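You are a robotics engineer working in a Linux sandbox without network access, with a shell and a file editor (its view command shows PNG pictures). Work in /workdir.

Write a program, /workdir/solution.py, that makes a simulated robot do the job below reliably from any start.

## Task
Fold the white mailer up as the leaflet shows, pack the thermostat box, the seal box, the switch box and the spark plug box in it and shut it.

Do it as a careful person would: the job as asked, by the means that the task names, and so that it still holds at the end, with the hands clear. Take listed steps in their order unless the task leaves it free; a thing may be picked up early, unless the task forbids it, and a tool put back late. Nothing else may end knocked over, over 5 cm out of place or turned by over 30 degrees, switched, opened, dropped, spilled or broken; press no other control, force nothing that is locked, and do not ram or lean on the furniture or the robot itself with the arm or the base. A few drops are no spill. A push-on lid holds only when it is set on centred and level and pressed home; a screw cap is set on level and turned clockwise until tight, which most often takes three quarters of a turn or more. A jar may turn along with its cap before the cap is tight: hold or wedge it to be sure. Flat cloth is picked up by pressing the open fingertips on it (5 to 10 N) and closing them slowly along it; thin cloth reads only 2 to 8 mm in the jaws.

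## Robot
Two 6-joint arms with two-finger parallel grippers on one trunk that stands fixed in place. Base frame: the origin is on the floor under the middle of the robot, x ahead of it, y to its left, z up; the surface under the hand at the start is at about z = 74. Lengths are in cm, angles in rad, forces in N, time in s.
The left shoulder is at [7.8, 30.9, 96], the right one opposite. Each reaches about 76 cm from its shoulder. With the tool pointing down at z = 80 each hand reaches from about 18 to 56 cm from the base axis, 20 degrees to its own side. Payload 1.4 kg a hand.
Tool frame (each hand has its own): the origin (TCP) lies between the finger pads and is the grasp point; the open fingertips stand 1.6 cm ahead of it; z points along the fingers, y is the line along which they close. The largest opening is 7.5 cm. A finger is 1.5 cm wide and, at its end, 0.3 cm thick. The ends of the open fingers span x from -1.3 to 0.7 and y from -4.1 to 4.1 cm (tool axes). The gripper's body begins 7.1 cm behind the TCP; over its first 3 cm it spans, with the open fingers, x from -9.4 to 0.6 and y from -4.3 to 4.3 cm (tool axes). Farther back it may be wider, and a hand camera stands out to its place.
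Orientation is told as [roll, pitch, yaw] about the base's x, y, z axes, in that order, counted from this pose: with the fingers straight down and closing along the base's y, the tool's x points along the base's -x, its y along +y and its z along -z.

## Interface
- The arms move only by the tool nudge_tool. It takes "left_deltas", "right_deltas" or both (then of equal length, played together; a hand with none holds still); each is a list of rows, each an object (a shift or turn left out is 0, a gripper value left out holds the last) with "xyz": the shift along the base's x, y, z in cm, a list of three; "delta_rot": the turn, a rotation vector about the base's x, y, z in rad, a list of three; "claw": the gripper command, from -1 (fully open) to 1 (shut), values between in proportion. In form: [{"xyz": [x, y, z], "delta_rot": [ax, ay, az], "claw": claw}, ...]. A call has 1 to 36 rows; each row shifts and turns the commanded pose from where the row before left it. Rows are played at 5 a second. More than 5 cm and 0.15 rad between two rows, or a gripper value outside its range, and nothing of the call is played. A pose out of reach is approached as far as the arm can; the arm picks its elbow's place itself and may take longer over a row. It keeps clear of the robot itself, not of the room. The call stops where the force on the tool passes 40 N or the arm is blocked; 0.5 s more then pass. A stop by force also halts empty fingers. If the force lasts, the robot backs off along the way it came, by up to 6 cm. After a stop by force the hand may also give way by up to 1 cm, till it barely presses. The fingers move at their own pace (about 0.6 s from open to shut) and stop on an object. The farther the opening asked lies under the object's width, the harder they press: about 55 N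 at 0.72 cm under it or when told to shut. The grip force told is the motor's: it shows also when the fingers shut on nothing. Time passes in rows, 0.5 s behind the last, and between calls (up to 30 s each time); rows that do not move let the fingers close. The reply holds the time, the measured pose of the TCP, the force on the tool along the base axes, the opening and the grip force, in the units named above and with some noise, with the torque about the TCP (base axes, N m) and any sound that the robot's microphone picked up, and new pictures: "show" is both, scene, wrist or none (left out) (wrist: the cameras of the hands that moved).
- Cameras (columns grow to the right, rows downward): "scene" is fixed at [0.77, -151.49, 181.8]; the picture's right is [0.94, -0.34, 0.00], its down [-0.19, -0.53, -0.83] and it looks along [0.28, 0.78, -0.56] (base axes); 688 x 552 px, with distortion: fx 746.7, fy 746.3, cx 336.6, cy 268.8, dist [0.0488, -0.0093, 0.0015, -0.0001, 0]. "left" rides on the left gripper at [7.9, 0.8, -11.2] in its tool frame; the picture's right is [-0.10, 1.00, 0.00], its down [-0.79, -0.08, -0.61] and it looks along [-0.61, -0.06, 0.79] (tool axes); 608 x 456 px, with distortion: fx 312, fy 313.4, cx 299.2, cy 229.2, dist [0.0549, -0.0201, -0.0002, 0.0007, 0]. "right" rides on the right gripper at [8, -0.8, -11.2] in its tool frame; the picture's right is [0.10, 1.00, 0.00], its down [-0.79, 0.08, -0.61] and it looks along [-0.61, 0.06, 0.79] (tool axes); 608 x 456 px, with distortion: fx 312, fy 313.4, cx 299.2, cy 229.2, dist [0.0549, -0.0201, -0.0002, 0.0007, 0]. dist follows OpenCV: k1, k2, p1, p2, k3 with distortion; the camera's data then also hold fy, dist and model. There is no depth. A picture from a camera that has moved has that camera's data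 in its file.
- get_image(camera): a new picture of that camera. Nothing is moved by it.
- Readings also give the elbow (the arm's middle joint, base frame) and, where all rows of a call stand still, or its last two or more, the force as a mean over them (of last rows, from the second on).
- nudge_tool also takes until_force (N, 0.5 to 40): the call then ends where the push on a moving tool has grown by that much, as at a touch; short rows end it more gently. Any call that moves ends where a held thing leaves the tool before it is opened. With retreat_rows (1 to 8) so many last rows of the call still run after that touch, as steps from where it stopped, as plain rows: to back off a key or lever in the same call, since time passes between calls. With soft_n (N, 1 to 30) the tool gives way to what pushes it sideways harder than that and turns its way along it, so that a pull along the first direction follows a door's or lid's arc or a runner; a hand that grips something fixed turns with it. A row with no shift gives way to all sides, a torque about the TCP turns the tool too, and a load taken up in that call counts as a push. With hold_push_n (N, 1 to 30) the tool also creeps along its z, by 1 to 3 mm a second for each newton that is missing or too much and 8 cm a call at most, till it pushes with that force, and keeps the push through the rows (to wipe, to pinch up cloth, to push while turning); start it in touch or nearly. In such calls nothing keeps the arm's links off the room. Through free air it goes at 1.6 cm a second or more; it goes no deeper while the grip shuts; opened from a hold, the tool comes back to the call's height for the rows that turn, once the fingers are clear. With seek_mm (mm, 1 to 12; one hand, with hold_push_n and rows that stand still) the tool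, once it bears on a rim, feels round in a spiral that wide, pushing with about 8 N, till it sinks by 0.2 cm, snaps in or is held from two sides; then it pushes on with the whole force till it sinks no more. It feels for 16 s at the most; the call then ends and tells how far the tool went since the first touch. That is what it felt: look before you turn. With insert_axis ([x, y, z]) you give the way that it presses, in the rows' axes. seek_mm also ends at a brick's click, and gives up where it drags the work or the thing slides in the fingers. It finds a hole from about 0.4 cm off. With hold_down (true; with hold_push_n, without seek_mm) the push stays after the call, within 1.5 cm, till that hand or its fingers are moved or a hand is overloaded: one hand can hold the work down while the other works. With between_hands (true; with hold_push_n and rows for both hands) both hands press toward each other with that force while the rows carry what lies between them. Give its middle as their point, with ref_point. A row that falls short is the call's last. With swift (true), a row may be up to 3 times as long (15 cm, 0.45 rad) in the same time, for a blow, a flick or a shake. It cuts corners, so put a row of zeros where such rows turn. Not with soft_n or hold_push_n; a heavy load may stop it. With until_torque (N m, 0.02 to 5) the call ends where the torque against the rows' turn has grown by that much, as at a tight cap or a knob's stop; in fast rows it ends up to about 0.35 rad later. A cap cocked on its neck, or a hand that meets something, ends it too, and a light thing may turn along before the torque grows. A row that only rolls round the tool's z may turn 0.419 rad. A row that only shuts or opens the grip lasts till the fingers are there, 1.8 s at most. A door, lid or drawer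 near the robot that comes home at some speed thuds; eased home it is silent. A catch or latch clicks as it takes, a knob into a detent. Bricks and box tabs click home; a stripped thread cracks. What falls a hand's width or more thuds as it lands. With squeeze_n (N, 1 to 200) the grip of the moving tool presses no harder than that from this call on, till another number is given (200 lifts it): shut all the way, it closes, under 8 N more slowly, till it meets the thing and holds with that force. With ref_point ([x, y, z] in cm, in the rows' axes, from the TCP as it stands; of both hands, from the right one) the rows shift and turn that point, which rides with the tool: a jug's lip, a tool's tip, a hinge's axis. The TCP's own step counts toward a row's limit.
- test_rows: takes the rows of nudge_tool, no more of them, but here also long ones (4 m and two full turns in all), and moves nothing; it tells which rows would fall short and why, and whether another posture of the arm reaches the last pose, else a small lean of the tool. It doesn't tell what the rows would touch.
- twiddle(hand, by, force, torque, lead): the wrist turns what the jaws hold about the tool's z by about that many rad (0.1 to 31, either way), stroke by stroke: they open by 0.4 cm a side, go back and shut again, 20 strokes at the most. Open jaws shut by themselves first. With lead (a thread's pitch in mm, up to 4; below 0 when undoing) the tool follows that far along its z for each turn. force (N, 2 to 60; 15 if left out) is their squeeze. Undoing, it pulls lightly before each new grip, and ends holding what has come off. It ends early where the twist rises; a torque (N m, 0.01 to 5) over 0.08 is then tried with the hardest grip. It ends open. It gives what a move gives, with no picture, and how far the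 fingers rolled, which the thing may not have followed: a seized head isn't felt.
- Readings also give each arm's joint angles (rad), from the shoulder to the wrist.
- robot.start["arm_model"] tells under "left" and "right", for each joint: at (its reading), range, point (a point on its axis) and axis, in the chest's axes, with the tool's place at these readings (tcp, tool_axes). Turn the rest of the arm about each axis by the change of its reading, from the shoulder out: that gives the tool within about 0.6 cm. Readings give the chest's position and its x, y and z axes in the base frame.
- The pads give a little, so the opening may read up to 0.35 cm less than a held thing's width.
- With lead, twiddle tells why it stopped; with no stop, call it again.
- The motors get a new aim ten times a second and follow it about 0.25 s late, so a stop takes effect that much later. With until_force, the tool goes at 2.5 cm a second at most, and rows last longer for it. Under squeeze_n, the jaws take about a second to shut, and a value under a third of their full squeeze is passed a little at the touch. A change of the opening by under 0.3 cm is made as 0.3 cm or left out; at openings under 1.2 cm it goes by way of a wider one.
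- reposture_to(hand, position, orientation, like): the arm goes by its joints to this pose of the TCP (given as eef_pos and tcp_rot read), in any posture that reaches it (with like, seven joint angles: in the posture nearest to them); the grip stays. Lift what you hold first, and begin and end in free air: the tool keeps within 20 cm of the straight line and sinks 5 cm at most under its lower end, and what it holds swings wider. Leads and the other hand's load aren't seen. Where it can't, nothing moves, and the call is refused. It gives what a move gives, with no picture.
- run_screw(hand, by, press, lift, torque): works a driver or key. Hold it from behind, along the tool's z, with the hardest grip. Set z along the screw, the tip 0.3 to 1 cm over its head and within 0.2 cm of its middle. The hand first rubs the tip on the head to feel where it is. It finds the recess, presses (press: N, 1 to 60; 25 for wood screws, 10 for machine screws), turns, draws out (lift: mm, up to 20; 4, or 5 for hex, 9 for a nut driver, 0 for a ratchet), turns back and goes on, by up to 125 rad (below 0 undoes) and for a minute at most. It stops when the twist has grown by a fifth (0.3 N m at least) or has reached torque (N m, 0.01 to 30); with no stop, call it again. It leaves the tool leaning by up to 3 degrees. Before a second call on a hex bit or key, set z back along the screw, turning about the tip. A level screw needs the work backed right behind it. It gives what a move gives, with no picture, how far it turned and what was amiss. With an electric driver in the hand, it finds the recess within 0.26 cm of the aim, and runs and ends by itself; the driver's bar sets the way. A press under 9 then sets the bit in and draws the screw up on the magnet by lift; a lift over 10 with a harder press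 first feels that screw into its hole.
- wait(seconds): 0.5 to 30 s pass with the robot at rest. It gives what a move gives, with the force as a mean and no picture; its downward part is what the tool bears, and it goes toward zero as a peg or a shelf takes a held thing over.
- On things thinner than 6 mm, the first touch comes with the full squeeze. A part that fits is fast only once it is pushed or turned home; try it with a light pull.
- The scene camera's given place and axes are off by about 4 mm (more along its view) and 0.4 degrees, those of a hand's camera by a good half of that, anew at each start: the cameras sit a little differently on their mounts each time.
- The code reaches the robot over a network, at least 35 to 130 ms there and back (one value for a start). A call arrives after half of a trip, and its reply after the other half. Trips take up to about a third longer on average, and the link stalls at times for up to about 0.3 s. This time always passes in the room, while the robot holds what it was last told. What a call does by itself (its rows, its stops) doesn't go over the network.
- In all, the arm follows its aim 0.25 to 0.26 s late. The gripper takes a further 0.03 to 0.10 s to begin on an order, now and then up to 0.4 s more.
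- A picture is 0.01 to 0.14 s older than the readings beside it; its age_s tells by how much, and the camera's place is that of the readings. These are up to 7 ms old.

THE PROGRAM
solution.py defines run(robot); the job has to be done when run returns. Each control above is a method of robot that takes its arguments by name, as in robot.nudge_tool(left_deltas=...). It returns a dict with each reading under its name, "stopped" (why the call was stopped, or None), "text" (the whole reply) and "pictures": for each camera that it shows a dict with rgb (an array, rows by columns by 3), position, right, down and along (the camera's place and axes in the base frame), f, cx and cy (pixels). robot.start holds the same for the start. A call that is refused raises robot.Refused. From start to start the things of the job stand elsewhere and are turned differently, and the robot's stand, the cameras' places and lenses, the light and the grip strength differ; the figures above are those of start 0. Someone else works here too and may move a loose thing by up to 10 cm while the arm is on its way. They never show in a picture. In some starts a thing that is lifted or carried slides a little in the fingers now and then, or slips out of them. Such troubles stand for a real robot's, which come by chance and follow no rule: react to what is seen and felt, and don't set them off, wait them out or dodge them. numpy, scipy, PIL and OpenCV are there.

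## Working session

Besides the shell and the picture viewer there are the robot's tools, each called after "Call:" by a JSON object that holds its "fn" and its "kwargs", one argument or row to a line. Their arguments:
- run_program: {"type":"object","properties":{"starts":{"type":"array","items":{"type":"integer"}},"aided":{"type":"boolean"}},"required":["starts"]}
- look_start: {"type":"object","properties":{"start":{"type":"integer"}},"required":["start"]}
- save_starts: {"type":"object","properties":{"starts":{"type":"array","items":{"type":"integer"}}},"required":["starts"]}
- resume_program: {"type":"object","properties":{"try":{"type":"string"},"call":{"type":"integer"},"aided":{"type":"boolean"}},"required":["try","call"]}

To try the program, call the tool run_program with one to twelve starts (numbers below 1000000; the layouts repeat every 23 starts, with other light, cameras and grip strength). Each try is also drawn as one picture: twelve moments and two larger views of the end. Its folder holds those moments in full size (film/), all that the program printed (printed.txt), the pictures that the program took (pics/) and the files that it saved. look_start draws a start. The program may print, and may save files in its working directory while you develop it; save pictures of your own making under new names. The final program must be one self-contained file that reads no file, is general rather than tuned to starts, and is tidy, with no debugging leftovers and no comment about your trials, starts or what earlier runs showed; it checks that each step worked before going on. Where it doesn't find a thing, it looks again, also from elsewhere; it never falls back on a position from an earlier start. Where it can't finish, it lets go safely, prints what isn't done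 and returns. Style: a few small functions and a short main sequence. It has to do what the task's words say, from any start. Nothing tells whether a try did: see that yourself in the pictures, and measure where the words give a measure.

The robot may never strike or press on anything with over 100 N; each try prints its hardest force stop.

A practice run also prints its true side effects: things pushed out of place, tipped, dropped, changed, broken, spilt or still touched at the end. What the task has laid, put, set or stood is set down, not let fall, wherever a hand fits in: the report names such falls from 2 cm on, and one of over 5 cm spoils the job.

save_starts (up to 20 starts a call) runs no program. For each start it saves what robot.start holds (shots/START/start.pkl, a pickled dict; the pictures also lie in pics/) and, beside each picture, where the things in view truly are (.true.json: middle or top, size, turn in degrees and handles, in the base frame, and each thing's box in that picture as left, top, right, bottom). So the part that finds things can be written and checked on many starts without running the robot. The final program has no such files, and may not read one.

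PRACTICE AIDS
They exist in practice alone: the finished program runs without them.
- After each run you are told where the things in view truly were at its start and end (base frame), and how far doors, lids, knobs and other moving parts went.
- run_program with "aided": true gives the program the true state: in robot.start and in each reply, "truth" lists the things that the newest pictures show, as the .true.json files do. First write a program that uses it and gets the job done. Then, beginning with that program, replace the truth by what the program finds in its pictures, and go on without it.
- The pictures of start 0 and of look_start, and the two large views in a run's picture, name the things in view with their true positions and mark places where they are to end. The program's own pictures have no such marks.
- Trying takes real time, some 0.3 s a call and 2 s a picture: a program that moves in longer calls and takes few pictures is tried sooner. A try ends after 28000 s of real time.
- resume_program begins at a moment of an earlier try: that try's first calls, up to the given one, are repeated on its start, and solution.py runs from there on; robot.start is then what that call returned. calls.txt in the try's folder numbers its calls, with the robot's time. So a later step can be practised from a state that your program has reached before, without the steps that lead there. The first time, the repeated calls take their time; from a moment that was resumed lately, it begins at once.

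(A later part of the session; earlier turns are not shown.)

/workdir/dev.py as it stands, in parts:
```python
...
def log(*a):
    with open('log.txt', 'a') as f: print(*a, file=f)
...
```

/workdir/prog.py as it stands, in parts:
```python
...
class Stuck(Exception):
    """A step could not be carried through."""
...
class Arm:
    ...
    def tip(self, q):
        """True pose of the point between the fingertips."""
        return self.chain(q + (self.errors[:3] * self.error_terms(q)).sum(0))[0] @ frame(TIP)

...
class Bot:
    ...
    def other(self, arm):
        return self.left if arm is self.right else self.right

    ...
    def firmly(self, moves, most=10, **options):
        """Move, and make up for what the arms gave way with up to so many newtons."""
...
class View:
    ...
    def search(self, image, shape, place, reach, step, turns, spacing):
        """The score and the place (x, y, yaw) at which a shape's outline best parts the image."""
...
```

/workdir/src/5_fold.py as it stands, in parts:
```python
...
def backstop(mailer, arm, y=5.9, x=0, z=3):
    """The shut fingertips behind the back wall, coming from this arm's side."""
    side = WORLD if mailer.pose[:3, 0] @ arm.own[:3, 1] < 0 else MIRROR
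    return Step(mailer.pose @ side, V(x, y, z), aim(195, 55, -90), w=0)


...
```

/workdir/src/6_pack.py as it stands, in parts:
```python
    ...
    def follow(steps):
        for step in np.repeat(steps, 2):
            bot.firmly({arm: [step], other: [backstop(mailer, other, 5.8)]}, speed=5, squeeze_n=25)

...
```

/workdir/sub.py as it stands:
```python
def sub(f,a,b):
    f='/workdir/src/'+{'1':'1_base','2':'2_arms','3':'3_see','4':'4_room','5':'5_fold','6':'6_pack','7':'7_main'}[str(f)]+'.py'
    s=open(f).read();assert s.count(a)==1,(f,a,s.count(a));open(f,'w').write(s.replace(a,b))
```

```bash
cd /workdir && for d in runs/06[0-3]_start*; do python3 - $d <<'EOF'
import sys,re
d=sys.argv[1]
out=[];cur=[]
for l in open(d+'/log.txt'):
    if 'follow' in l:
        m=re.search(r'L\([^)]*\)e\(([^)]*)\)',l)
        if m: cur.append(m.group(1).split()[2])
    elif cur and ('shut' in l and 'wait' in l or 'STUCK' in l):
        out.append(' '.join(cur[1::2])); cur=[]
    if 'NOT OK shut' in l or 'END' in l and out: out.append(l.strip()[:6])
if out: print(d, *out, sep='\n   ')
EOF
done
```

```text
runs/060_start3
   0.8 0.3 -0.3 0.2 0.4 0.5 0.1
   END
runs/061_start5
   0.9 0.2 -0.3 0.0 0.7 0.7 0.1
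   NOT OK
   0.1 -0.1 -0.1 0.7 0.4
   END
runs/061_start7
   -0.0 0.2 0.2 0.2 0.5 0.1
   NOT OK
   0.2 0.2 0.1 0.5 0.6 -0.2
   NOT OK
   0.3 -0.0 -0.0 0.9 0.2 -0.1
   NOT OK
   END
runs/061_start8
   0.9 0.0 -0.3 0.1 0.4 0.9 0.7
   NOT OK
   0.0 -0.2 -0.3 0.1 0.3
   END
runs/061_start9
   1.1 0.4 -0.6 0.4 0.2 0.7 0.6
   NOT OK
   -0.1 -0.1 0.2 0.2 0.3
   END
runs/062_start5
   0.8 0.2 -0.2 -0.2 0.4 0.3 -0.1
   END
runs/063_start10
   0.5 0.2 0.0 -0.8 -0.2 0.3 0.4 0.3 0.3 0.4 1.0 0.6 0.5 0.0 0.8
   NOT OK
   0.1 -0.3 0.0 0.0 -0.1 -0.1 0.1 -0.0 0.3
   END
runs/063_start11
   0.3 0.6 0.3 -0.4 -0.5 0.0 0.1 0.6 0.2 0.4 0.5 0.8 1.2 2.5
   NOT OK
   0.1 0.4 0.7 0.5 -0.9 -0.2 0.4 0.6 1.0 0.0 0.5 1.1 0.9 1.1 2.2
   NOT OK
   -0.0 0.4 0.5 -0.4 -0.2 0.1 0.3 0.9 0.2 0.7 0.5 0.9 1.3 2.5
   NOT OK
   -0.0 0.3 0.6 -0.7 -0.4 -0.0 0.4 0.5 1.0 -0.3 0.5 1.1 1.0 2.3
   NOT OK
   END
runs/063_start2
   0.7 -0.2 0.2 -1.4 -0.2 -0.0 0.4 0.4 0.4 -0.0 0.6 0.9 1.4 2.5
   END
runs/063_start7
   0.6 0.4 0.2 0.3 -0.8 -0.1 -0.2 0.5 0.7 -0.5 0.6 0.9 0.8 2.0
   NOT OK
   0.0 -0.1 0.2 -0.3 -0.3 0.5 0.9 0.9 -0.1 0.3 0.7 0.9 2.1
   END
```

```bash
cd /workdir && grep -n "170)\|92 - 6\|def stand_back" src/*.py | cut -c1-120; T=62 ./SH 063 10 | head -36 | awk 'NR%2==0 || NR>28'
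```

```text
src/5_fold.py:201:def stand_back(bot, mailer, arm):
src/6_pack.py:78:    fold_in(bot, mailer, arm, '+wing', 16, lambda share: aim(168 - 38 * share, 62, 14 - 10 * share), -2
src/6_pack.py:83:    return mailer.angle['+wing'] > 92 - 6 * bot.retrying
560 L(-0.0 4.5 17.2)e(-0.0 -0.3 0.9)F(-2 6 4)o4.41 T=71 
562 L(0.0 4.6 16.1)e(0.0 0.1 0.7)F(0 1 5)o4.41 T=91 
564 L(-0.0 3.8 14.6)e(-0.0 -0.0 0.1)F(-1 3 6)o4.41 Lid=7 T=118 
566 L(-0.1 2.6 12.9)e(-0.1 -0.4 -1.4)F(-2 3 3)o4.12 T=127 
568 L(0.3 1.0 13.5)e(0.3 -0.8 -0.4)F(-2 5 2)o3.86 M(39.6 1.3 -91) Lid=7 T=122 
570 L(0.0 0.5 13.4)e(0.0 0.2 0.6)F(0 4 3)o3.83 M(39.6 0.8 -92) Lid=10 
572 L(-0.4 -0.1 11.9)e(-0.4 0.9 0.5)F(-1 3 2)o3.94 Lid=16 T=133 
574 L(-0.4 -0.8 11.2)e(-0.4 0.9 1.0)F(-0 4 5)o4.09 M(39.3 0.7 -92) Lid=22 
576 L(-0.4 -1.5 9.8)e(-0.4 0.6 0.6)F(-2 3 5)o4.21 Lid=31 
578 L(-0.4 -1.9 8.9)e(-0.4 0.3 0.6)F(-1 2 8)o4.58 Lid=36 T=128 
580 L(-0.5 -1.2 8.6)e(-0.5 1.5 1.1)F(-0 -1 3)o4.12 T=138 >>r4
582 L(-0.4 -1.3 8.3)e(-0.4 1.3 0.8)F(1 0 9)o4.18 
584 L(-0.4 -2.5 7.5)e(-0.4 0.5 0.3)F(3 0 10)o3.65 
586 L(0.1 -4.1 7.1)e(0.1 -0.4 0.1)F(2 -2 13)o5.31 M(38.3 1.1 -91) Lid=67 T=122 
587 L(0.0 -4.2 7.1)e(0.0 -0.5 0.0)F(2 -3 14)o5.31 
588 L(0.1 -4.0 7.2)e(0.1 0.3 1.4)F(4 -5 22)o5.34 
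589 L(-0.1 -2.7 6.7)e(-0.1 1.6 0.8)F(3 -2 20)o5.37 M(38.5 1.1 -91 z1.6 t16) spark(40.6 -0.7 -92 z5.0 t16) Lid=85 
590 shut:1475 L(0.2 -4.5 14.5)e(0.2 -0.2 -0.1)F(-0 1 -2)o5.19 | M(38.5 1.1 -92) Lid=50 T=85 
 JUDGE lid 91 -> 50 true 50.5
NOT OK shut the lid
602 shut:1465 L(0.1 -4.0 14.1)e(0.1 0.1 -0.1)F(-0 -1 2)o4.99
603 L(-0.2 -2.5 11.8)e(-0.2 0.1 0.2)F(-0 0 3)o4.99 
```

```bash
cd /workdir && cat > e2.py <<'EOF'
from sub import sub
sub(6, """    def follow(steps):
        for step in np.repeat(steps, 2):
            bot.firmly({arm: [step], other: [backstop(mailer, other, 5.8)]}, speed=5, squeeze_n=25)
""", """    def follow(steps):
        for step in np.repeat(steps, 2):
            bot.firmly({arm: [step], other: [backstop(mailer, other, 5.8)]}, speed=5, squeeze_n=25)
        arm.bias = np.zeros(6)
        if arm.tip(arm.q)[2, 3] > arm.tip(arm.goal)[2, 3] + 1.4:
            raise Stuck('the lid does not come down')
""")
sub(6, """    if arm.tip(arm.q)[2, 3] > arm.tip(arm.goal)[2, 3] + 1.2:
        raise Stuck('the fingers do not get round the top of the lid')
    arm.bias = np.zeros(6)
""", "")
sub(6, "    arm.bias = other.bias = np.zeros(6)\n", "    other.bias = np.zeros(6)\n")
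EOF
python3 e2.py && STOP='' ./build dev && mkdir -p bak/src_064 && cp src/* bak/src_064/
```

```text
(no output)
```

Call:
{"fn": "run_program", "kwargs": {
  "starts": [2,7,11,12,13,14],
  "aided": true
}}

```text
start 2: the program ran to its end; ended at 960 s after 585 calls; force stops 0; side effects: none; picture: runs/064_start2/film.png
truly, at the start (base frame, cm): white mailer middle [45.1, 6.9, 74.1], turned 176.0 degrees; thermostat box middle [56.4, 34.7, 75.3], turned -3.0 degrees; white mailer inside top [45.1, 6.5, 74.3], turned 176.0 degrees; seal box middle [35.0, 37.4, 74.9], turned 155.0 degrees; switch box middle [50.3, -29.3, 75.3], turned -33.0 degrees; spark plug box middle [59.8, -43.9, 75.1], turned 169.0 degrees; white mailer right front ear middle [34.9, 15.5, 74.1], turned to -0.0 degrees (shut 90.0, open 0.0); white mailer right wall top middle [30.2, 7.9, 74.1], turned to -0.0 degrees (shut 90.0, open 0.0); white mailer right inner wall middle [27.0, 8.1, 74.1], turned to -0.0 degrees (shut 90.0, open 0.0); white mailer right outer wall middle [33.4, 7.7, 74.1], turned to -0.0 degrees (shut 90.0, open 0.0); white mailer front wall middle [45.6, 14.9, 74.1], turned to 0.0 degrees (shut 90.0, open 0.0); white mailer right back ear middle [33.9, -0.3, 74.1], turned to 0.0 degrees (shut 90.0, open 0.0); white mailer right lid wing middle [34.3, -8.4, 74.1], turned to 0.0 degrees (shut 90.0, open 0.0); white mailer back wall middle [44.6, -1.1, 74.1], turned to -0.0 degrees (shut 90.0, open 0.0); white mailer lid middle [44.1, -9.0, 74.1], turned to -0.0 degrees (shut 90.0, open 0.0); white mailer tuck flap middle [43.6, -16.5, 74.1], turned to -0.0 degrees (shut 90.0, open 0.0)
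truly, at the end (base frame, cm): white mailer right wall top middle [41.1, -9.0, 80.0], turned to 80.9 degrees (shut 90.0, open 0.0); white mailer left wall top middle [42.3, 8.0, 80.0], turned to 82.0 degrees (shut 90.0, open 0.0); white mailer right outer wall middle [41.0, -9.4, 77.1], turned to 89.6 degrees (shut 90.0, open 0.0); white mailer left outer wall middle [42.3, 8.3, 77.1], turned to 89.6 degrees (shut 90.0, open 0.0); white mailer left inner wall middle [42.3, 7.6, 77.2], turned to 97.3 degrees (shut 90.0, open 0.0); white mailer right inner wall middle [41.1, -8.7, 77.2], turned to 98.3 degrees (shut 90.0, open 0.0); white mailer left lid wing middle [42.3, 6.8, 77.6], turned to 98.4 degrees (shut 90.0, open 0.0); white mailer right lid wing middle [41.3, -7.9, 77.6], turned to 97.5 degrees (shut 90.0, open 0.0); white mailer lid middle [41.7, -0.5, 79.7], turned to 91.4 degrees (shut 90.0, open 0.0); white mailer front wall middle [36.5, -0.2, 77.0], turned to 89.3 degrees (shut 90.0, open 0.0); white mailer tuck flap middle [36.8, -0.2, 76.9], turned to 88.1 degrees (shut 90.0, open 0.0); white mailer back wall middle [46.8, -0.9, 77.1], turned to 91.2 degrees (shut 90.0, open 0.0); nail brush middle [60.9, -35.0, 75.7], turned -85.0 degrees
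truly, parts that move: white mailer right front ear turns from 90 (shut) to 0 (open) degrees: -0 at the start, -17.8 to 161.2 on the way, 89.5 at the end; white mailer right wall top turns from 90 (shut) to 0 (open) degrees: -0 at the start, -0.1 to 98.2 on the way, 80.9 at the end; white mailer right inner wall turns from 90 (shut) to 0 (open) degrees: -0 at the start, -0 to 109.9 on the way, 98.3 at the end; white mailer right outer wall turns from 90 (shut) to 0 (open) degrees: -0 at the start, -0 to 90.4 on the way, 89.6 at the end; white mailer front wall turns from 90 (shut) to 0 (open) degrees: 0 at the start, 0 to 142.8 on the way, 89.3 at the end; white mailer right back ear turns from 90 (shut) to 0 (open) degrees: 0 at the start, -51.8 to 153.7 on the way, 89.5 at the end; white mailer right lid wing turns from 90 (shut) to 0 (open) degrees: 0 at the start, 0 to 167.4 on the way, 97.5 at the end; white mailer back wall turns from 90 (shut) to 0 (open) degrees: -0 at the start, -0 to 153 on the way, 91.2 at the end

start 7: the program ran to its end; ended at 919 s after 577 calls; force stops 0; side effects: none; picture: runs/064_start7/film.png
truly, at the start (base frame, cm): white mailer middle [53.6, -4.1, 74.1], turned 101.0 degrees; thermostat box middle [38.4, 23.9, 75.3], turned -26.0 degrees; white mailer inside top [53.2, -4.2, 74.3], turned 101.0 degrees; seal box middle [51.5, 30.3, 74.9], turned -41.0 degrees; switch box middle [40.5, -25.5, 75.3], turned 124.0 degrees; spark plug box middle [50.6, -50.1, 75.1], turned 117.0 degrees; white mailer left lid wing middle [39.9, -16.8, 74.1], turned to 0.0 degrees (shut 90.0, open 0.0); white mailer right lid wing middle [36.0, 2.4, 74.1], turned to 0.0 degrees (shut 90.0, open 0.0); white mailer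 lid middle [38.0, -7.2, 74.1], turned to -0.0 degrees (shut 90.0, open 0.0); white mailer tuck flap middle [30.6, -8.7, 74.1], turned to -0.0 degrees (shut 90.0, open 0.0); white mailer right back ear middle [43.8, 4.9, 74.1], turned to 0.0 degrees (shut 90.0, open 0.0); white mailer left back ear middle [48.0, -16.2, 74.1], turned to 0.0 degrees (shut 90.0, open 0.0); white mailer back wall middle [45.7, -5.7, 74.1], turned to -0.0 degrees (shut 90.0, open 0.0); white mailer right wall top middle [50.7, 10.6, 74.1], turned to -0.0 degrees (shut 90.0, open 0.0); white mailer right inner wall middle [50.1, 13.7, 74.1], turned to -0.0 degrees (shut 90.0, open 0.0); white mailer right outer wall middle [51.3, 7.4, 74.1], turned to -0.0 degrees (shut 90.0, open 0.0)
truly, at the end (base frame, cm): white mailer right wall top middle [40.0, -7.8, 80.0], turned to 81.6 degrees (shut 90.0, open 0.0); white mailer left wall top middle [41.2, 9.2, 80.0], turned to 84.6 degrees (shut 90.0, open 0.0); white mailer right outer wall middle [39.9, -8.1, 77.1], turned to 89.6 degrees (shut 90.0, open 0.0); white mailer right inner wall middle [40.0, -7.4, 77.2], turned to 97.6 degrees (shut 90.0, open 0.0); white mailer right lid wing middle [40.2, -6.8, 77.6], turned to 95.8 degrees (shut 90.0, open 0.0); white mailer left outer wall middle [41.2, 9.5, 77.1], turned to 89.5 degrees (shut 90.0, open 0.0); white mailer left inner wall middle [41.2, 8.8, 77.2], turned to 94.7 degrees (shut 90.0, open 0.0); white mailer left lid wing middle [41.2, 8.1, 77.6], turned to 98.9 degrees (shut 90.0, open 0.0); white mailer lid middle [40.6, 0.7, 79.7], turned to 91.5 degrees (shut 90.0, open 0.0); white mailer front wall middle [35.4, 1.1, 77.0], turned to 89.2 degrees (shut 90.0, open 0.0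); white mailer tuck flap middle [35.7, 1.1, 76.9], turned to 88.0 degrees (shut 90.0, open 0.0); white mailer back wall middle [45.7, 0.3, 77.1], turned to 91.2 degrees (shut 90.0, open 0.0); nail brush middle [55.9, -35.0, 75.7], turned -85.0 degrees
truly, parts that move: white mailer left lid wing turns from 90 (shut) to 0 (open) degrees: 0 at the start, 0 to 171.3 on the way, 98.9 at the end; white mailer right lid wing turns from 90 (shut) to 0 (open) degrees: 0 at the start, 0 to 167.6 on the way, 95.8 at the end; white mailer lid turns from 90 (shut) to 0 (open) degrees: -0 at the start, -15.8 to 91.5 on the way, 91.5 at the end; white mailer tuck flap turns from 90 (shut) to 0 (open) degrees: -0 at the start, -0 to 116.4 on the way, 88 at the end; white mailer right back ear turns from 90 (shut) to 0 (open) degrees: 0 at the start, -60.7 to 150.8 on the way, 89.5 at the end; white mailer left back ear turns from 90 (shut) to 0 (open) degrees: 0 at the start, -60.7 to 142.6 on the way, 89.5 at the end; white mailer back wall turns from 90 (shut) to 0 (open) degrees: -0 at the start, -0 to 155.7 on the way, 91.2 at the end; white mailer right wall top turns from 90 (shut) to 0 (open) degrees: -0 at the start, -0 to 99.4 on the way, 81.6 at the end

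start 11: the program ran to its end; ended at 935 s after 577 calls; force stops 0; side effects: none; picture: runs/064_start11/film.png
truly, at the start (base frame, cm): white mailer middle [48.6, -0.5, 74.1], turned 107.0 degrees; thermostat box middle [29.9, 34.8, 75.3], turned 179.0 degrees; white mailer inside top [48.3, -0.6, 74.3], turned 107.0 degrees; seal box middle [44.3, 32.7, 74.9], turned -87.0 degrees; switch box middle [51.6, -46.1, 75.3], turned -164.0 degrees; spark plug box middle [32.8, -33.3, 75.1], turned -158.0 degrees; white mailer right lid wing middle [30.5, 4.2, 74.1], turned to 0.0 degrees (shut 90.0, open 0.0); white mailer right back ear middle [37.9, 7.5, 74.1], turned to 0.0 degrees (shut 90.0, open 0.0); white mailer right wall top middle [44.2, 13.9, 74.1], turned to -0.0 degrees (shut 90.0, open 0.0); white mailer right inner wall middle [43.3, 16.9, 74.1], turned to -0.0 degrees (shut 90.0, open 0.0); white mailer right outer wall middle [45.2, 10.8, 74.1], turned to -0.0 degrees (shut 90.0, open 0.0); white mailer tuck flap middle [26.2, -7.4, 74.1], turned to -0.0 degrees (shut 90.0, open 0.0); white mailer left lid wing middle [36.3, -14.6, 74.1], turned to 0.0 degrees (shut 90.0, open 0.0); white mailer lid middle [33.4, -5.2, 74.1], turned to -0.0 degrees (shut 90.0, open 0.0); white mailer back wall middle [40.9, -2.8, 74.1], turned to -0.0 degrees (shut 90.0, open 0.0); white mailer left back ear middle [44.3, -13.1, 74.1], turned to 0.0 degrees (shut 90.0, open 0.0)
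truly, at the end (base frame, cm): white mailer middle [40.3, 0.3, 74.1], turned -89.0 degrees; thermostat box middle [42.4, 3.5, 75.6], turned -180.0 degrees; white mailer inside top [40.7, 0.3, 74.3], turned -89.0 degrees; seal box middle [41.5, 4.6, 77.8], turned 0.0 degrees; switch box middle [41.8, -2.5, 75.6], turned -179.0 degrees; spark plug box middle [41.8, -1.7, 78.0], turned -91.0 degrees; white mailer left lid wing middle [43.2, 7.9, 84.9], turned to 94.4 degrees (shut 90.0, open 0.0); white mailer right lid wing middle [43.4, -7.2, 84.9], turned to 94.8 degrees (shut 90.0, open 0.0); white mailer left wall top middle [40.2, 8.8, 80.0], turned to 83.2 degrees (shut 90.0, open 0.0); white mailer right wall top middle [40.5, -8.2, 80.0], turned to 83.9 degrees (shut 90.0, open 0.0); white mailer tuck flap middle [43.2, 0.3, 91.5], turned to 50.5 degrees (shut 90.0, open 0.0); white mailer left outer wall middle [40.2, 9.1, 77.1], turned to 89.5 degrees (shut 90.0, open 0.0); white mailer right outer wall middle [40.5, -8.6, 77.1], turned to 89.5 degrees (shut 90.0, open 0.0); white mailer left inner wall middle [40.2, 8.4, 77.2], turned to 96.1 degrees (shut 90.0, open 0.0); white mailer right inner wall middle [40.5, -7.8, 77.2], turned to 95.4 degrees (shut 90.0, open 0.0); nail brush middle [48.3, -30.9, 75.7], turned -84.0 degrees
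truly, parts that move: white mailer right lid wing turns from 90 (shut) to 0 (open) degrees: 0 at the start, 0 to 165.7 on the way, 94.8 at the end; white mailer right back ear turns from 90 (shut) to 0 (open) degrees: 0 at the start, -54.5 to 150.5 on the way, 89.4 at the end; white mailer right wall top turns from 90 (shut) to 0 (open) degrees: -0 at the start, -0 to 98.8 on the way, 83.9 at the end; white mailer right inner wall turns from 90 (shut) to 0 (open) degrees: -0 at the start, -0 to 110 on the way, 95.4 at the end; white mailer right outer wall turns from 90 (shut) to 0 (open) degrees: -0 at the start, -0 to 90.2 on the way, 89.5 at the end; white mailer tuck flap turns from 90 (shut) to 0 (open) degrees: -0 at the start, -0 to 92.3 on the way, 50.5 at the end; white mailer left lid wing turns from 90 (shut) to 0 (open) degrees: 0 at the start, 0 to 165 on the way, 94.4 at the end; white mailer lid turns from 90 (shut) to 0 (open) degrees: -0 at the start, -12 to 3.1 on the way, 1.5 at the end
Stopped: a pose is out of reach. Not done: shut the lid

start 12: the program ran to its end; ended at 978 s after 622 calls; force stops 0; side effects: none; picture: runs/064_start12/film.png
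truly, at the start (base frame, cm): white mailer middle [53.1, -1.7, 74.1], turned 42.0 degrees; thermostat box middle [55.0, 26.3, 75.3], turned -40.0 degrees; white mailer inside top [52.8, -1.4, 74.3], turned 42.0 degrees; seal box middle [55.7, 48.8, 74.9], turned -167.0 degrees; switch box middle [40.4, -31.0, 75.3], turned 99.0 degrees; spark plug box middle [57.4, -30.2, 75.1], turned -3.0 degrees; white mailer left inner wall middle [39.7, -13.9, 74.1], turned to -0.0 degrees (shut 90.0, open 0.0); white mailer left back ear middle [39.8, -3.1, 74.1], turned to 0.0 degrees (shut 90.0, open 0.0); white mailer left lid wing middle [35.1, 3.5, 74.1], turned to 0.0 degrees (shut 90.0, open 0.0); white mailer left wall top middle [42.0, -11.8, 74.1], turned to -0.0 degrees (shut 90.0, open 0.0); white mailer left outer wall middle [44.4, -9.6, 74.1], turned to -0.0 degrees (shut 90.0, open 0.0); white mailer lid middle [42.3, 10.1, 74.1], turned to -0.0 degrees (shut 90.0, open 0.0); white mailer left front ear middle [50.5, -14.7, 74.1], turned to -0.0 degrees (shut 90.0, open 0.0); white mailer back wall middle [47.6, 4.3, 74.1], turned to -0.0 degrees (shut 90.0, open 0.0); white mailer tuck flap middle [37.2, 15.7, 74.1], turned to -0.0 degrees (shut 90.0, open 0.0); white mailer front wall middle [58.5, -7.6, 74.1], turned to 0.0 degrees (shut 90.0, open 0.0)
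truly, at the end (base frame, cm): white mailer left wall top middle [39.7, 11.5, 80.0], turned to 83.6 degrees (shut 90.0, open 0.0); white mailer right wall top middle [40.2, -5.5, 80.0], turned to 84.3 degrees (shut 90.0, open 0.0); white mailer left outer wall middle [39.7, 11.9, 77.1], turned to 89.5 degrees (shut 90.0, open 0.0); white mailer left lid wing middle [39.8, 10.5, 77.6], turned to 95.5 degrees (shut 90.0, open 0.0); white mailer left inner wall middle [39.7, 11.1, 77.2], turned to 95.6 degrees (shut 90.0, open 0.0); white mailer right outer wall middle [40.2, -5.8, 77.1], turned to 89.5 degrees (shut 90.0, open 0.0); white mailer right inner wall middle [40.2, -5.1, 77.2], turned to 94.9 degrees (shut 90.0, open 0.0); white mailer right lid wing middle [40.3, -4.5, 77.6], turned to 96.0 degrees (shut 90.0, open 0.0); white mailer lid middle [40.0, 3.0, 79.7], turned to 91.5 degrees (shut 90.0, open 0.0); white mailer front wall middle [34.8, 2.8, 77.0], turned to 89.2 degrees (shut 90.0, open 0.0); white mailer tuck flap middle [35.1, 2.9, 76.9], turned to 88.0 degrees (shut 90.0, open 0.0); white mailer back wall middle [45.0, 3.2, 77.1], turned to 91.2 degrees (shut 90.0, open 0.0); nail brush middle [60.9, -40.0, 75.7], turned -85.0 degrees
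truly, parts that move: white mailer left inner wall turns from 90 (shut) to 0 (open) degrees: -0 at the start, -0 to 110 on the way, 95.6 at the end; white mailer left back ear turns from 90 (shut) to 0 (open) degrees: 0 at the start, -49.2 to 150 on the way, 89.5 at the end; white mailer left lid wing turns from 90 (shut) to 0 (open) degrees: 0 at the start, -0.7 to 167 on the way, 95.5 at the end; white mailer left wall top turns from 90 (shut) to 0 (open) degrees: -0 at the start, -0 to 98 on the way, 83.6 at the end; white mailer left outer wall turns from 90 (shut) to 0 (open) degrees: -0 at the start, -0 to 90 on the way, 89.5 at the end; white mailer lid turns from 90 (shut) to 0 (open) degrees: -0 at the start, -11.6 to 91.5 on the way, 91.5 at the end; white mailer left front ear turns from 90 (shut) to 0 (open) degrees: -0 at the start, -26.9 to 156.3 on the way, 89.4 at the end; white mailer back wall turns from 90 (shut) to 0 (open) degrees: -0 at the start, -0 to 152.3 on the way, 91.2 at the end

start 13: the program ran to its end; ended at 979 s after 600 calls; force stops 3, the hardest at 40 N; side effects: none; picture: runs/064_start13/film.png
truly, at the start (base frame, cm): white mailer middle [52.5, -5.0, 74.1], turned 65.0 degrees; thermostat box middle [40.0, 34.9, 75.3], turned 136.0 degrees; white mailer inside top [52.1, -4.8, 74.3], turned 65.0 degrees; seal box middle [53.4, 38.0, 74.9], turned -106.0 degrees; switch box middle [44.2, -42.3, 75.3], turned 80.0 degrees; spark plug box middle [34.1, -43.7, 75.1], turned 144.0 degrees; white mailer tuck flap middle [31.1, 4.7, 74.1], turned to -0.0 degrees (shut 90.0, open 0.0); white mailer left lid wing middle [33.9, -7.3, 74.1], turned to 0.0 degrees (shut 90.0, open 0.0); white mailer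 left back ear middle [40.8, -11.5, 74.1], turned to 0.0 degrees (shut 90.0, open 0.0); white mailer right lid wing middle [42.0, 10.5, 74.1], turned to 0.0 degrees (shut 90.0, open 0.0); white mailer lid middle [38.0, 1.6, 74.1], turned to -0.0 degrees (shut 90.0, open 0.0); white mailer left inner wall middle [45.0, -21.5, 74.1], turned to -0.0 degrees (shut 90.0, open 0.0); white mailer left wall top middle [46.3, -18.6, 74.1], turned to -0.0 degrees (shut 90.0, open 0.0); white mailer left outer wall middle [47.6, -15.7, 74.1], turned to -0.0 degrees (shut 90.0, open 0.0); white mailer right back ear middle [49.7, 8.0, 74.1], turned to 0.0 degrees (shut 90.0, open 0.0); white mailer back wall middle [45.1, -1.7, 74.1], turned to -0.0 degrees (shut 90.0, open 0.0)
truly, at the end (base frame, cm): white mailer middle [44.6, 1.6, 74.1], turned -87.0 degrees; thermostat box middle [44.9, 4.6, 75.6], turned 93.0 degrees; white mailer inside top [45.0, 1.6, 74.3], turned -87.0 degrees; seal box middle [44.4, 5.6, 77.8], turned -178.0 degrees; switch box middle [45.0, -1.2, 75.6], turned -177.0 degrees; spark plug box middle [44.8, -0.8, 78.0], turned -89.0 degrees; white mailer left lid wing middle [47.4, 9.1, 85.0], turned to 99.6 degrees (shut 90.0, open 0.0); white mailer left wall top middle [44.2, 10.1, 80.0], turned to 81.5 degrees (shut 90.0, open 0.0); white mailer right lid wing middle [48.2, -5.8, 85.0], turned to 93.7 degrees (shut 90.0, open 0.0); white mailer tuck flap middle [49.3, 1.8, 92.4], turned to 17.7 degrees (shut 90.0, open 0.0); white mailer right wall top middle [45.0, -6.9, 80.0], turned to 84.6 degrees (shut 90.0, open 0.0); white mailer left outer wall middle [44.1, 10.4, 77.1], turned to 89.6 degrees (shut 90.0, open 0.0); white mailer left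 inner wall middle [44.2, 9.7, 77.2], turned to 97.7 degrees (shut 90.0, open 0.0); white mailer right outer wall middle [45.1, -7.3, 77.1], turned to 89.5 degrees (shut 90.0, open 0.0); white mailer right inner wall middle [45.0, -6.5, 77.2], turned to 94.6 degrees (shut 90.0, open 0.0); white mailer lid middle [49.9, 1.9, 84.9], turned to -1.2 degrees (shut 90.0, open 0.0)
truly, parts that move: white mailer tuck flap turns from 90 (shut) to 0 (open) degrees: -0 at the start, -0 to 40.6 on the way, 17.7 at the end; white mailer left lid wing turns from 90 (shut) to 0 (open) degrees: 0 at the start, -1.1 to 172 on the way, 99.6 at the end; white mailer left back ear turns from 90 (shut) to 0 (open) degrees: 0 at the start, -46 to 151.9 on the way, 89.4 at the end; white mailer right lid wing turns from 90 (shut) to 0 (open) degrees: 0 at the start, 0 to 161.7 on the way, 93.7 at the end; white mailer lid turns from 90 (shut) to 0 (open) degrees: -0 at the start, -9.5 to 4.7 on the way, -1.2 at the end; white mailer left inner wall turns from 90 (shut) to 0 (open) degrees: -0 at the start, -0 to 110.4 on the way, 97.7 at the end; white mailer left wall top turns from 90 (shut) to 0 (open) degrees: -0 at the start, -0 to 98 on the way, 81.5 at the end; white mailer left outer wall turns from 90 (shut) to 0 (open) degrees: -0 at the start, -0 to 90.4 on the way, 89.6 at the end
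Stopped: a pose is out of reach. Not done: fold the tuck flap, shut the lid

start 14: the program ran to its end; ended at 917 s after 574 calls; force stops 0; side effects: none; picture: runs/064_start14/film.png
truly, at the start (base frame, cm): white mailer middle [49.8, 8.1, 74.1], turned 179.0 degrees; thermostat box middle [64.9, 26.3, 75.3], turned -122.0 degrees; white mailer inside top [49.8, 7.7, 74.3], turned 179.0 degrees; seal box middle [46.7, 40.5, 74.9], turned 47.0 degrees; switch box middle [53.3, -39.1, 75.3], turned -143.0 degrees; spark plug box middle [57.4, -27.2, 75.1], turned -175.0 degrees; white mailer right inner wall middle [31.6, 8.6, 74.1], turned to -0.0 degrees (shut 90.0, open 0.0); white mailer right wall top middle [34.8, 8.5, 74.1], turned to -0.0 degrees (shut 90.0, open 0.0); white mailer right front ear middle [39.2, 16.3, 74.1], turned to -0.0 degrees (shut 90.0, open 0.0); white mailer right outer wall middle [38.0, 8.4, 74.1], turned to -0.0 degrees (shut 90.0, open 0.0); white mailer right back ear middle [38.8, 0.5, 74.1], turned to 0.0 degrees (shut 90.0, open 0.0); white mailer front wall middle [50.0, 16.1, 74.1], turned to 0.0 degrees (shut 90.0, open 0.0); white mailer right lid wing middle [39.6, -7.6, 74.1], turned to 0.0 degrees (shut 90.0, open 0.0); white mailer back wall middle [49.6, 0.0, 74.1], turned to -0.0 degrees (shut 90.0, open 0.0); white mailer lid middle [49.4, -7.8, 74.1], turned to -0.0 degrees (shut 90.0, open 0.0); white mailer left front ear middle [60.7, 15.8, 74.1], turned to -0.0 degrees (shut 90.0, open 0.0)
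truly, at the end (base frame, cm): white mailer left wall top middle [38.4, 8.6, 80.0], turned to 83.1 degrees (shut 90.0, open 0.0); white mailer right wall top middle [37.4, -8.4, 80.0], turned to 80.2 degrees (shut 90.0, open 0.0); white mailer left outer wall middle [38.4, 8.9, 77.1], turned to 89.6 degrees (shut 90.0, open 0.0); white mailer right outer wall middle [37.4, -8.7, 77.1], turned to 89.6 degrees (shut 90.0, open 0.0); white mailer left lid wing middle [38.4, 7.6, 77.6], turned to 95.3 degrees (shut 90.0, open 0.0); white mailer left inner wall middle [38.3, 8.2, 77.2], turned to 96.2 degrees (shut 90.0, open 0.0); white mailer right inner wall middle [37.4, -8.0, 77.2], turned to 99.0 degrees (shut 90.0, open 0.0); white mailer right lid wing middle [37.6, -7.4, 77.6], turned to 95.7 degrees (shut 90.0, open 0.0); white mailer lid middle [37.9, 0.1, 79.7], turned to 91.2 degrees (shut 90.0, open 0.0); white mailer front wall middle [32.7, 0.4, 77.0], turned to 89.3 degrees (shut 90.0, open 0.0); white mailer tuck flap middle [33.0, 0.4, 77.0], turned to 88.4 degrees (shut 90.0, open 0.0); white mailer back wall middle [43.0, -0.2, 77.1], turned to 91.2 degrees (shut 90.0, open 0.0)
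truly, parts that move: white mailer right inner wall turns from 90 (shut) to 0 (open) degrees: -0 at the start, -0 to 111 on the way, 99 at the end; white mailer right wall top turns from 90 (shut) to 0 (open) degrees: -0 at the start, -0 to 99.1 on the way, 80.2 at the end; white mailer right front ear turns from 90 (shut) to 0 (open) degrees: -0 at the start, -15.7 to 156.7 on the way, 89.4 at the end; white mailer right outer wall turns from 90 (shut) to 0 (open) degrees: -0 at the start, -0.3 to 90.4 on the way, 89.6 at the end; white mailer right back ear turns from 90 (shut) to 0 (open) degrees: 0 at the start, -56.5 to 151.3 on the way, 89.5 at the end; white mailer front wall turns from 90 (shut) to 0 (open) degrees: 0 at the start, 0 to 142.1 on the way, 89.3 at the end; white mailer right lid wing turns from 90 (shut) to 0 (open) degrees: 0 at the start, 0 to 167.4 on the way, 95.7 at the end; white mailer back wall turns from 90 (shut) to 0 (open) degrees: -0 at the start, -0 to 154.3 on the way, 91.2 at the end
```

```bash
cd /workdir && N=10 W=150 ./S 064; C=150 ./LS 064 11 '## 14' | head -30
```

```text
== runs/064_start11 577 t935 peels 4 drags 0
## 1 make room (call 33)
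STUCK position:1032>make_room:997>park:977>pick:914 the seal box is not in the fingers
## 14 shut the lid (call 547)
STUCK shut:1482>brace:1230>plan:360 a pose is out of reach
STUCK shut:1482>brace:1230>plan:360 a pose is out of reach
STUCK shut:1482>brace:1230>plan:360 a pose is out of reach
STUCK shut:1482>brace:1230>plan:360 a pose is out of reach
STUCK  a pose is out of reach
END
== runs/064_start12 620 t978 peels 3 drags 0
## 1 make room (call 33)
STUCK position:1032>make_room:997>park:977>pick:914 the switch box is not in the fingers
## 4 fold the first side (call 266)
STUCK fold_side:1334>stand_back:1240>brace:1230>plan:360 a pose is out of reach
## 14 shut the lid (call 579)
605 t950 shut:1489>follow:1477 M(40.6 2.6 -86 z0.1 t0) thermo(41.2 5.9 4 z1.6 t0) seal(41.3 6.7 -177 z3.8 t0) switch(42.1 -0.1 -176 z1.6 t0) spark(41.
608 t954 shut:1489>follow:1477 T=114 >>['stopped in row 4 (left hand): the held thing left the tool; the commanded pose is now the measured one']
END
== runs/064_start13 600 t979 peels 4 drags 0
## 4 fold the first side (call 218)
STUCK fold_side:1334>stand_back:1240>brace:1230>plan:360 a pose is out of reach
## 9 pack the seal box (call 422)
STUCK pack:1379>fetch:1372>pick:914 the seal box is not in the fingers
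## 13 fold the tuck flap (call 551)
553   see l fold_tuck:1438>take_tuck:1408>approach:849>check_place:839 0.34/0.12 NO err(-1.98 -0.95 -3.2) sd 0.19 tuck 23/18 -wing 99/94
STUCK fold_tuck:1438>take_tuck:1408>approach:849>check_place:841 the mailer is not where it was
STUCK fold_tuck:1439>brace:1230>plan:360 a pose is out of reach
570 t936 back_off:1522>let_go:1516  >>['stopped in row 3 (right hand): the force on the tool passed its limit at 40 N (the readings are from after the
STUCK back_off:1522>let_go:1516>stopped_row:436 stopped in row 3 (right hand): the force on the tool passed its limit at 40 N (the readings are from a
== runs/064_start14 572 t917 peels 2 drags 0
## 4 fold the first side (call 161)
  JUDGE +front ear 86 -> -10 true 71.8
## 14 shut the lid (call 478)
490 t791 shut:1485>follow:1477 Lid=0 T=131 >>['stopped in row 2 (left hand): the held thing left the tool; the commanded pose is now the measured one'
STUCK shut:1489>follow:1480 the lid does not come down
END
== runs/064_start2 583 t960 peels 3 drags 0
## 1 make room (call 33)
STUCK position:1027>make_room:997>park:977>pick:914 the switch box is not in the fingers
## 14 shut the lid (call 546)
END
== runs/064_start7 575 t919 peels 2 drags 0
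## 10 pack the spark plug box (call 427)
439 t694 pack:1386>travel:336  >>['stopped in row 2 (right hand): the held thing left the tool; the commanded pose is now the measured one']
STUCK pack:1386>travel:336>stopped_row:436 stopped in row 2 (right hand): the held thing left the tool; the commanded pose is now the measured one
## 14 shut the lid (call 534)
560 t891 shut:1489>follow:1477 M(41.5 -0.1 -92 z0.1 t0) thermo(43.0 3.0 -1 z1.6 t0) seal(42.6 3.9 -2 z3.8 t0) switch(42.7 -3.0 178 z1.6 t0) spark(42.2
563 t894 shut:1489>follow:1477 T=115 >>['stopped in row 4 (left hand): the held thing left the tool; the commanded pose is now the measured one']
END
## 14 shut the lid (call 547)
548 shut>brace>travel R(-16.1 6.9 6.1)e(-0.1 0.1 0.1)F(1 -5 1)o0.00
STUCK shut>brace>plan:360 a pose is out of reach
549 back_off>let_go:1506 L(23.5 -9.7 26.0)e(0.0 -0.2 0.1)F(0 -0 -1)o0.00
550 back_off>let_go:1506 R(-15.9 6.8 6.0)e(-0.1 0.1 0.2)F(1 -4 2)o0.00
551 back_off>let_go:1516 R(-18.9 7.5 8.5)e(0.0 0.1 -0.2)F(-1 4 -0)o0.00
553   see l look:829 0.90 ok err(0.75 -0.13 0.4) sd 0.17 tuck 55/50
554   see r look:829 0.84 ok err(0.60 -0.15 0.2) sd 0.13 tuck 55/50
555 shut>brace>travel R(-16.1 6.6 6.1)e(-0.1 -0.2 0.1)F(2 -6 2)o0.00
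STUCK shut>brace>plan:360 a pose is out of reach
556 back_off>let_go:1506 L(23.5 -9.6 26.2)e(-0.0 -0.2 0.2)F(-0 -0 -2)o0.00
557 back_off>let_go:1506 R(-15.8 6.6 6.1)e(0.0 -0.1 0.2)F(1 -7 2)o0.00
558 back_off>let_go:1516 R(-18.9 7.4 8.5)e(0.0 0.1 -0.2)F(-1 6 -2)o0.00
560   see l look:829 0.89 ok err(0.62 -0.15 0.5) sd 0.17 
561   see r look:829 0.85 ok err(0.63 -0.21 0.3) sd 0.13 tuck 55/50
562 shut>brace>travel R(-16.1 6.6 6.0)e(-0.1 -0.1 -0.0)F(1 -5 0)o0.00
STUCK shut>brace>plan:360 a pose is out of reach
563 back_off>let_go:1506 L(23.6 -9.5 26.3)e(0.0 -0.1 0.3)F(-1 -1 -1)o0.00
564 back_off>let_go:1506 R(-15.9 6.6 5.9)e(-0.1 -0.1 0.0)F(1 -6 1)o0.00
565 back_off>let_go:1516 R(-18.9 7.4 8.4)e(0.1 0.1 -0.2)F(0 4 -1)o0.00
567   see l look:829 0.88 ok err(0.68 -0.13 0.4) sd 0.17 tuck 55/50
568   see r look:829 0.84 ok err(0.62 -0.18 0.2) sd 0.13 tuck 55/50
569 shut>brace>travel R(-16.1 6.6 6.1)e(-0.1 -0.2 0.1)F(1 -7 1)o0.00
STUCK shut>brace>plan:360 a pose is out of reach
570 back_off>let_go:1506 L(23.6 -9.5 26.4)e(0.0 -0.1 0.4)F(-1 1 -1)o0.00
571 back_off>let_go:1506 R(-15.9 6.6 6.0)e(-0.1 0.0 0.1)F(1 -7 1)o0.00
572 back_off>let_go:1516 R(-18.9 7.4 8.5)e(0.0 0.0 -0.2)F(-1 7 -0)o0.00
574   see l look:829 0.90 ok err(0.70 -0.21 0.2) sd 0.17 tuck 55/50
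575   see r look:829 0.85 ok err(0.66 -0.21 0.0) sd 0.13 tuck 55/50
STUCK  a pose is out of reach
```

```bash
cd /workdir && C=170 ./LS 064 13 '## 13' | head -50
```

```text
## 13 fold the tuck flap (call 551)
552 fold_tuck>take_tuck>approach>travel L(2.7 1.7 24.1)e(0.2 -0.2 -0.1)F(3 -4 -1)o4.99
553   see l fold_tuck>take_tuck>approach>check_place:839 0.34/0.12 NO err(-1.98 -0.95 -3.2) sd 0.19 tuck 23/18 -wing 99/94
STUCK fold_tuck>take_tuck>approach>check_place:841 the mailer is not where it was
554 back_off>let_go:1506 L(3.0 1.9 24.1)e(0.2 -0.2 -0.1)F(3 -3 -2)o4.99
555 back_off>let_go>release>grip L(3.0 2.0 24.3)e(0.1 -0.0 0.1)F(3 -4 -1)o7.01
556 back_off>let_go:1506 R(-24.3 -11.5 26.5)e(0.1 -0.1 0.5)F(-1 -0 -2)o0.00
558   see l look:829 0.91 ok err(-1.51 -0.80 -0.7) sd 0.17 
559   see r look:829 0.90 ok err(-1.59 -0.85 -0.9) sd 0.14 
560 fold_tuck>take_tuck>approach>travel L(2.6 1.5 24.1)e(0.1 -0.2 -0.1)F(3 -2 -3)o4.99
561   see l fold_tuck>take_tuck>approach>check_place:839 0.67 ok err(-1.53 -0.77 -0.6) sd 0.17 -wing 99/94
562 fold_tuck>take_tuck:1409 L(2.5 4.7 17.6)e(0.0 0.1 0.2)F(-1 -0 1)o4.99
563 fold_tuck>take_tuck>grip L(2.1 4.6 17.7)e(-0.0 0.2 0.2)F(-1 1 3)o0.24 | T=22 
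564 fold_tuck>take_tuck:1413 L(2.2 4.4 17.3)e(-0.3 -0.2 -0.1)F(-2 0 12)o0.24
565 fold_tuck>brace>travel R(-16.1 9.9 5.1)e(-0.1 3.2 -0.9)F(3 -7 1)o0.00
STUCK fold_tuck>brace>plan:360 a pose is out of reach
566 back_off>let_go:1506 L(2.1 4.8 17.6)e(-0.4 0.2 0.2)F(-1 -1 3)o0.24
567 back_off>let_go>release>grip L(2.3 4.7 17.5)e(-0.2 0.2 0.1)F(-1 0 1)o2.23 | T=18 
568 back_off>let_go:1516 L(6.2 2.1 25.5)e(-0.1 0.2 0.5)F(0 -1 -2)o2.23
569 back_off>let_go:1506 R(-15.7 7.6 1.9)e(0.0 0.9 -4.2)F(3 -18 -1)o0.00
570 back_off>let_go:1516 R(-16.5 7.8 1.8)e(2.3 0.5 -7.2)F(-0 1 -0)o0.00 |  >>row 3 the force on the tool pa
STUCK back_off>let_go>stopped_row:436 stopped in row 3 (right hand): the force on the tool passed its limit at 40 N (the readings are from after the stop); the commanded 
574   see l look:829 0.90 ok err(-1.67 -0.76 -0.6) sd 0.17 
575   see r look:829 0.38/0.57 ok err(-5.74 -2.60 -2.0) sd 0.17 tuck 31/18 +wing 110/100
576 fold_tuck>take_tuck>approach>travel L(2.4 0.8 23.9)e(-0.1 0.1 0.2)F(1 1 2)o4.99
577   see l fold_tuck>take_tuck>approach>check_place:839 0.00/0.77 ok err(-0.80 -0.61 -1.1) sd 0.22 +wing 110/100
STUCK fold_tuck>take_tuck>approach>check_place:841 the mailer is not where it was
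578 back_off>let_go:1506 L(0.9 -3.9 23.9)e(-0.1 0.1 0.3)F(-0 0 1)o4.99
579 back_off>let_go>release>grip L(0.8 -3.8 23.9)e(-0.2 0.2 0.2)F(0 1 2)o7.01
580 back_off>let_go:1506 R(-24.1 -13.5 26.6)e(-0.1 0.1 0.6)F(-1 2 2)o0.00
582   see l look:829 0.90 ok err(-1.69 -0.72 -0.5) sd 0.17 +wing 111/100
583   see r look:829 0.89 ok err(-1.61 -0.83 -0.8) sd 0.14 
584 fold_tuck>take_tuck>approach>travel L(2.5 2.0 24.4)e(-0.0 -0.3 0.0)F(3 -4 -1)o4.99
585   see l fold_tuck>take_tuck>approach>check_place:839 0.67 ok err(-1.54 -0.75 -0.6) sd 0.17 -wing 98/94
586 fold_tuck>take_tuck:1409 L(2.3 5.0 17.6)e(-0.2 0.1 0.2)F(-0 -0 2)o4.99
587 fold_tuck>take_tuck>grip L(1.8 4.8 17.5)e(-0.3 0.1 -0.1)F(-1 -0 2)o0.24
588 fold_tuck>take_tuck:1413 L(1.9 4.8 17.1)e(-0.6 -0.1 -0.3)F(-2 0 12)o0.24 | T=22 
589 fold_tuck>brace>travel R(-16.2 10.4 5.0)e(-0.2 3.7 -1.0)F(1 -6 -1)o0.00
STUCK fold_tuck>brace>plan:360 a pose is out of reach
590 back_off>let_go:1506 L(1.9 5.1 17.4)e(-0.6 0.2 -0.0)F(-3 1 2)o0.24
591 back_off>let_go>release>grip L(2.2 5.4 17.4)e(-0.3 0.5 0.0)F(-0 0 1)o2.23 | T=18 >>row 2 the force on the tool pa
STUCK back_off>let_go>release>grip>stopped_row:436 stopped in row 2 (right hand): the force on the tool passed its limit at 40 N (the readings are from after the stop); t
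592 back_off>let_go:1506 R(-15.8 9.1 2.2)e(-0.2 -0.3 -1.0)F(0 2 -1)o0.00
593 back_off>let_go:1516 R(-18.2 8.5 1.2)e(0.7 -0.9 -4.5)F(-1 -1 -2)o0.00 |  >>row 3 the force on the tool pa
STUCK back_off>let_go>stopped_row:436 stopped in row 3 (right hand): the force on the tool passed its limit at 40 N (the readings are from after the stop); the commanded 
597   see l look:829 0.90 ok err(-1.59 -0.75 -0.6) sd 0.17 +wing 104/100
598   see r look:829 0.28/0.63 ok err(-4.82 -2.20 -2.2) sd 0.17 tuck 29/18 +wing 109/100
STUCK  a pose is out of reach
599 back_off>let_go:1506 L(24.1 -8.5 26.5)e(-0.1 -0.1 0.5)F(-0 2 2)o0.00
600 back_off>let_go:1506 R(-23.3 -9.8 26.6)e(-0.4 -0.8 0.6)F(-1 1 1)o0.00
```

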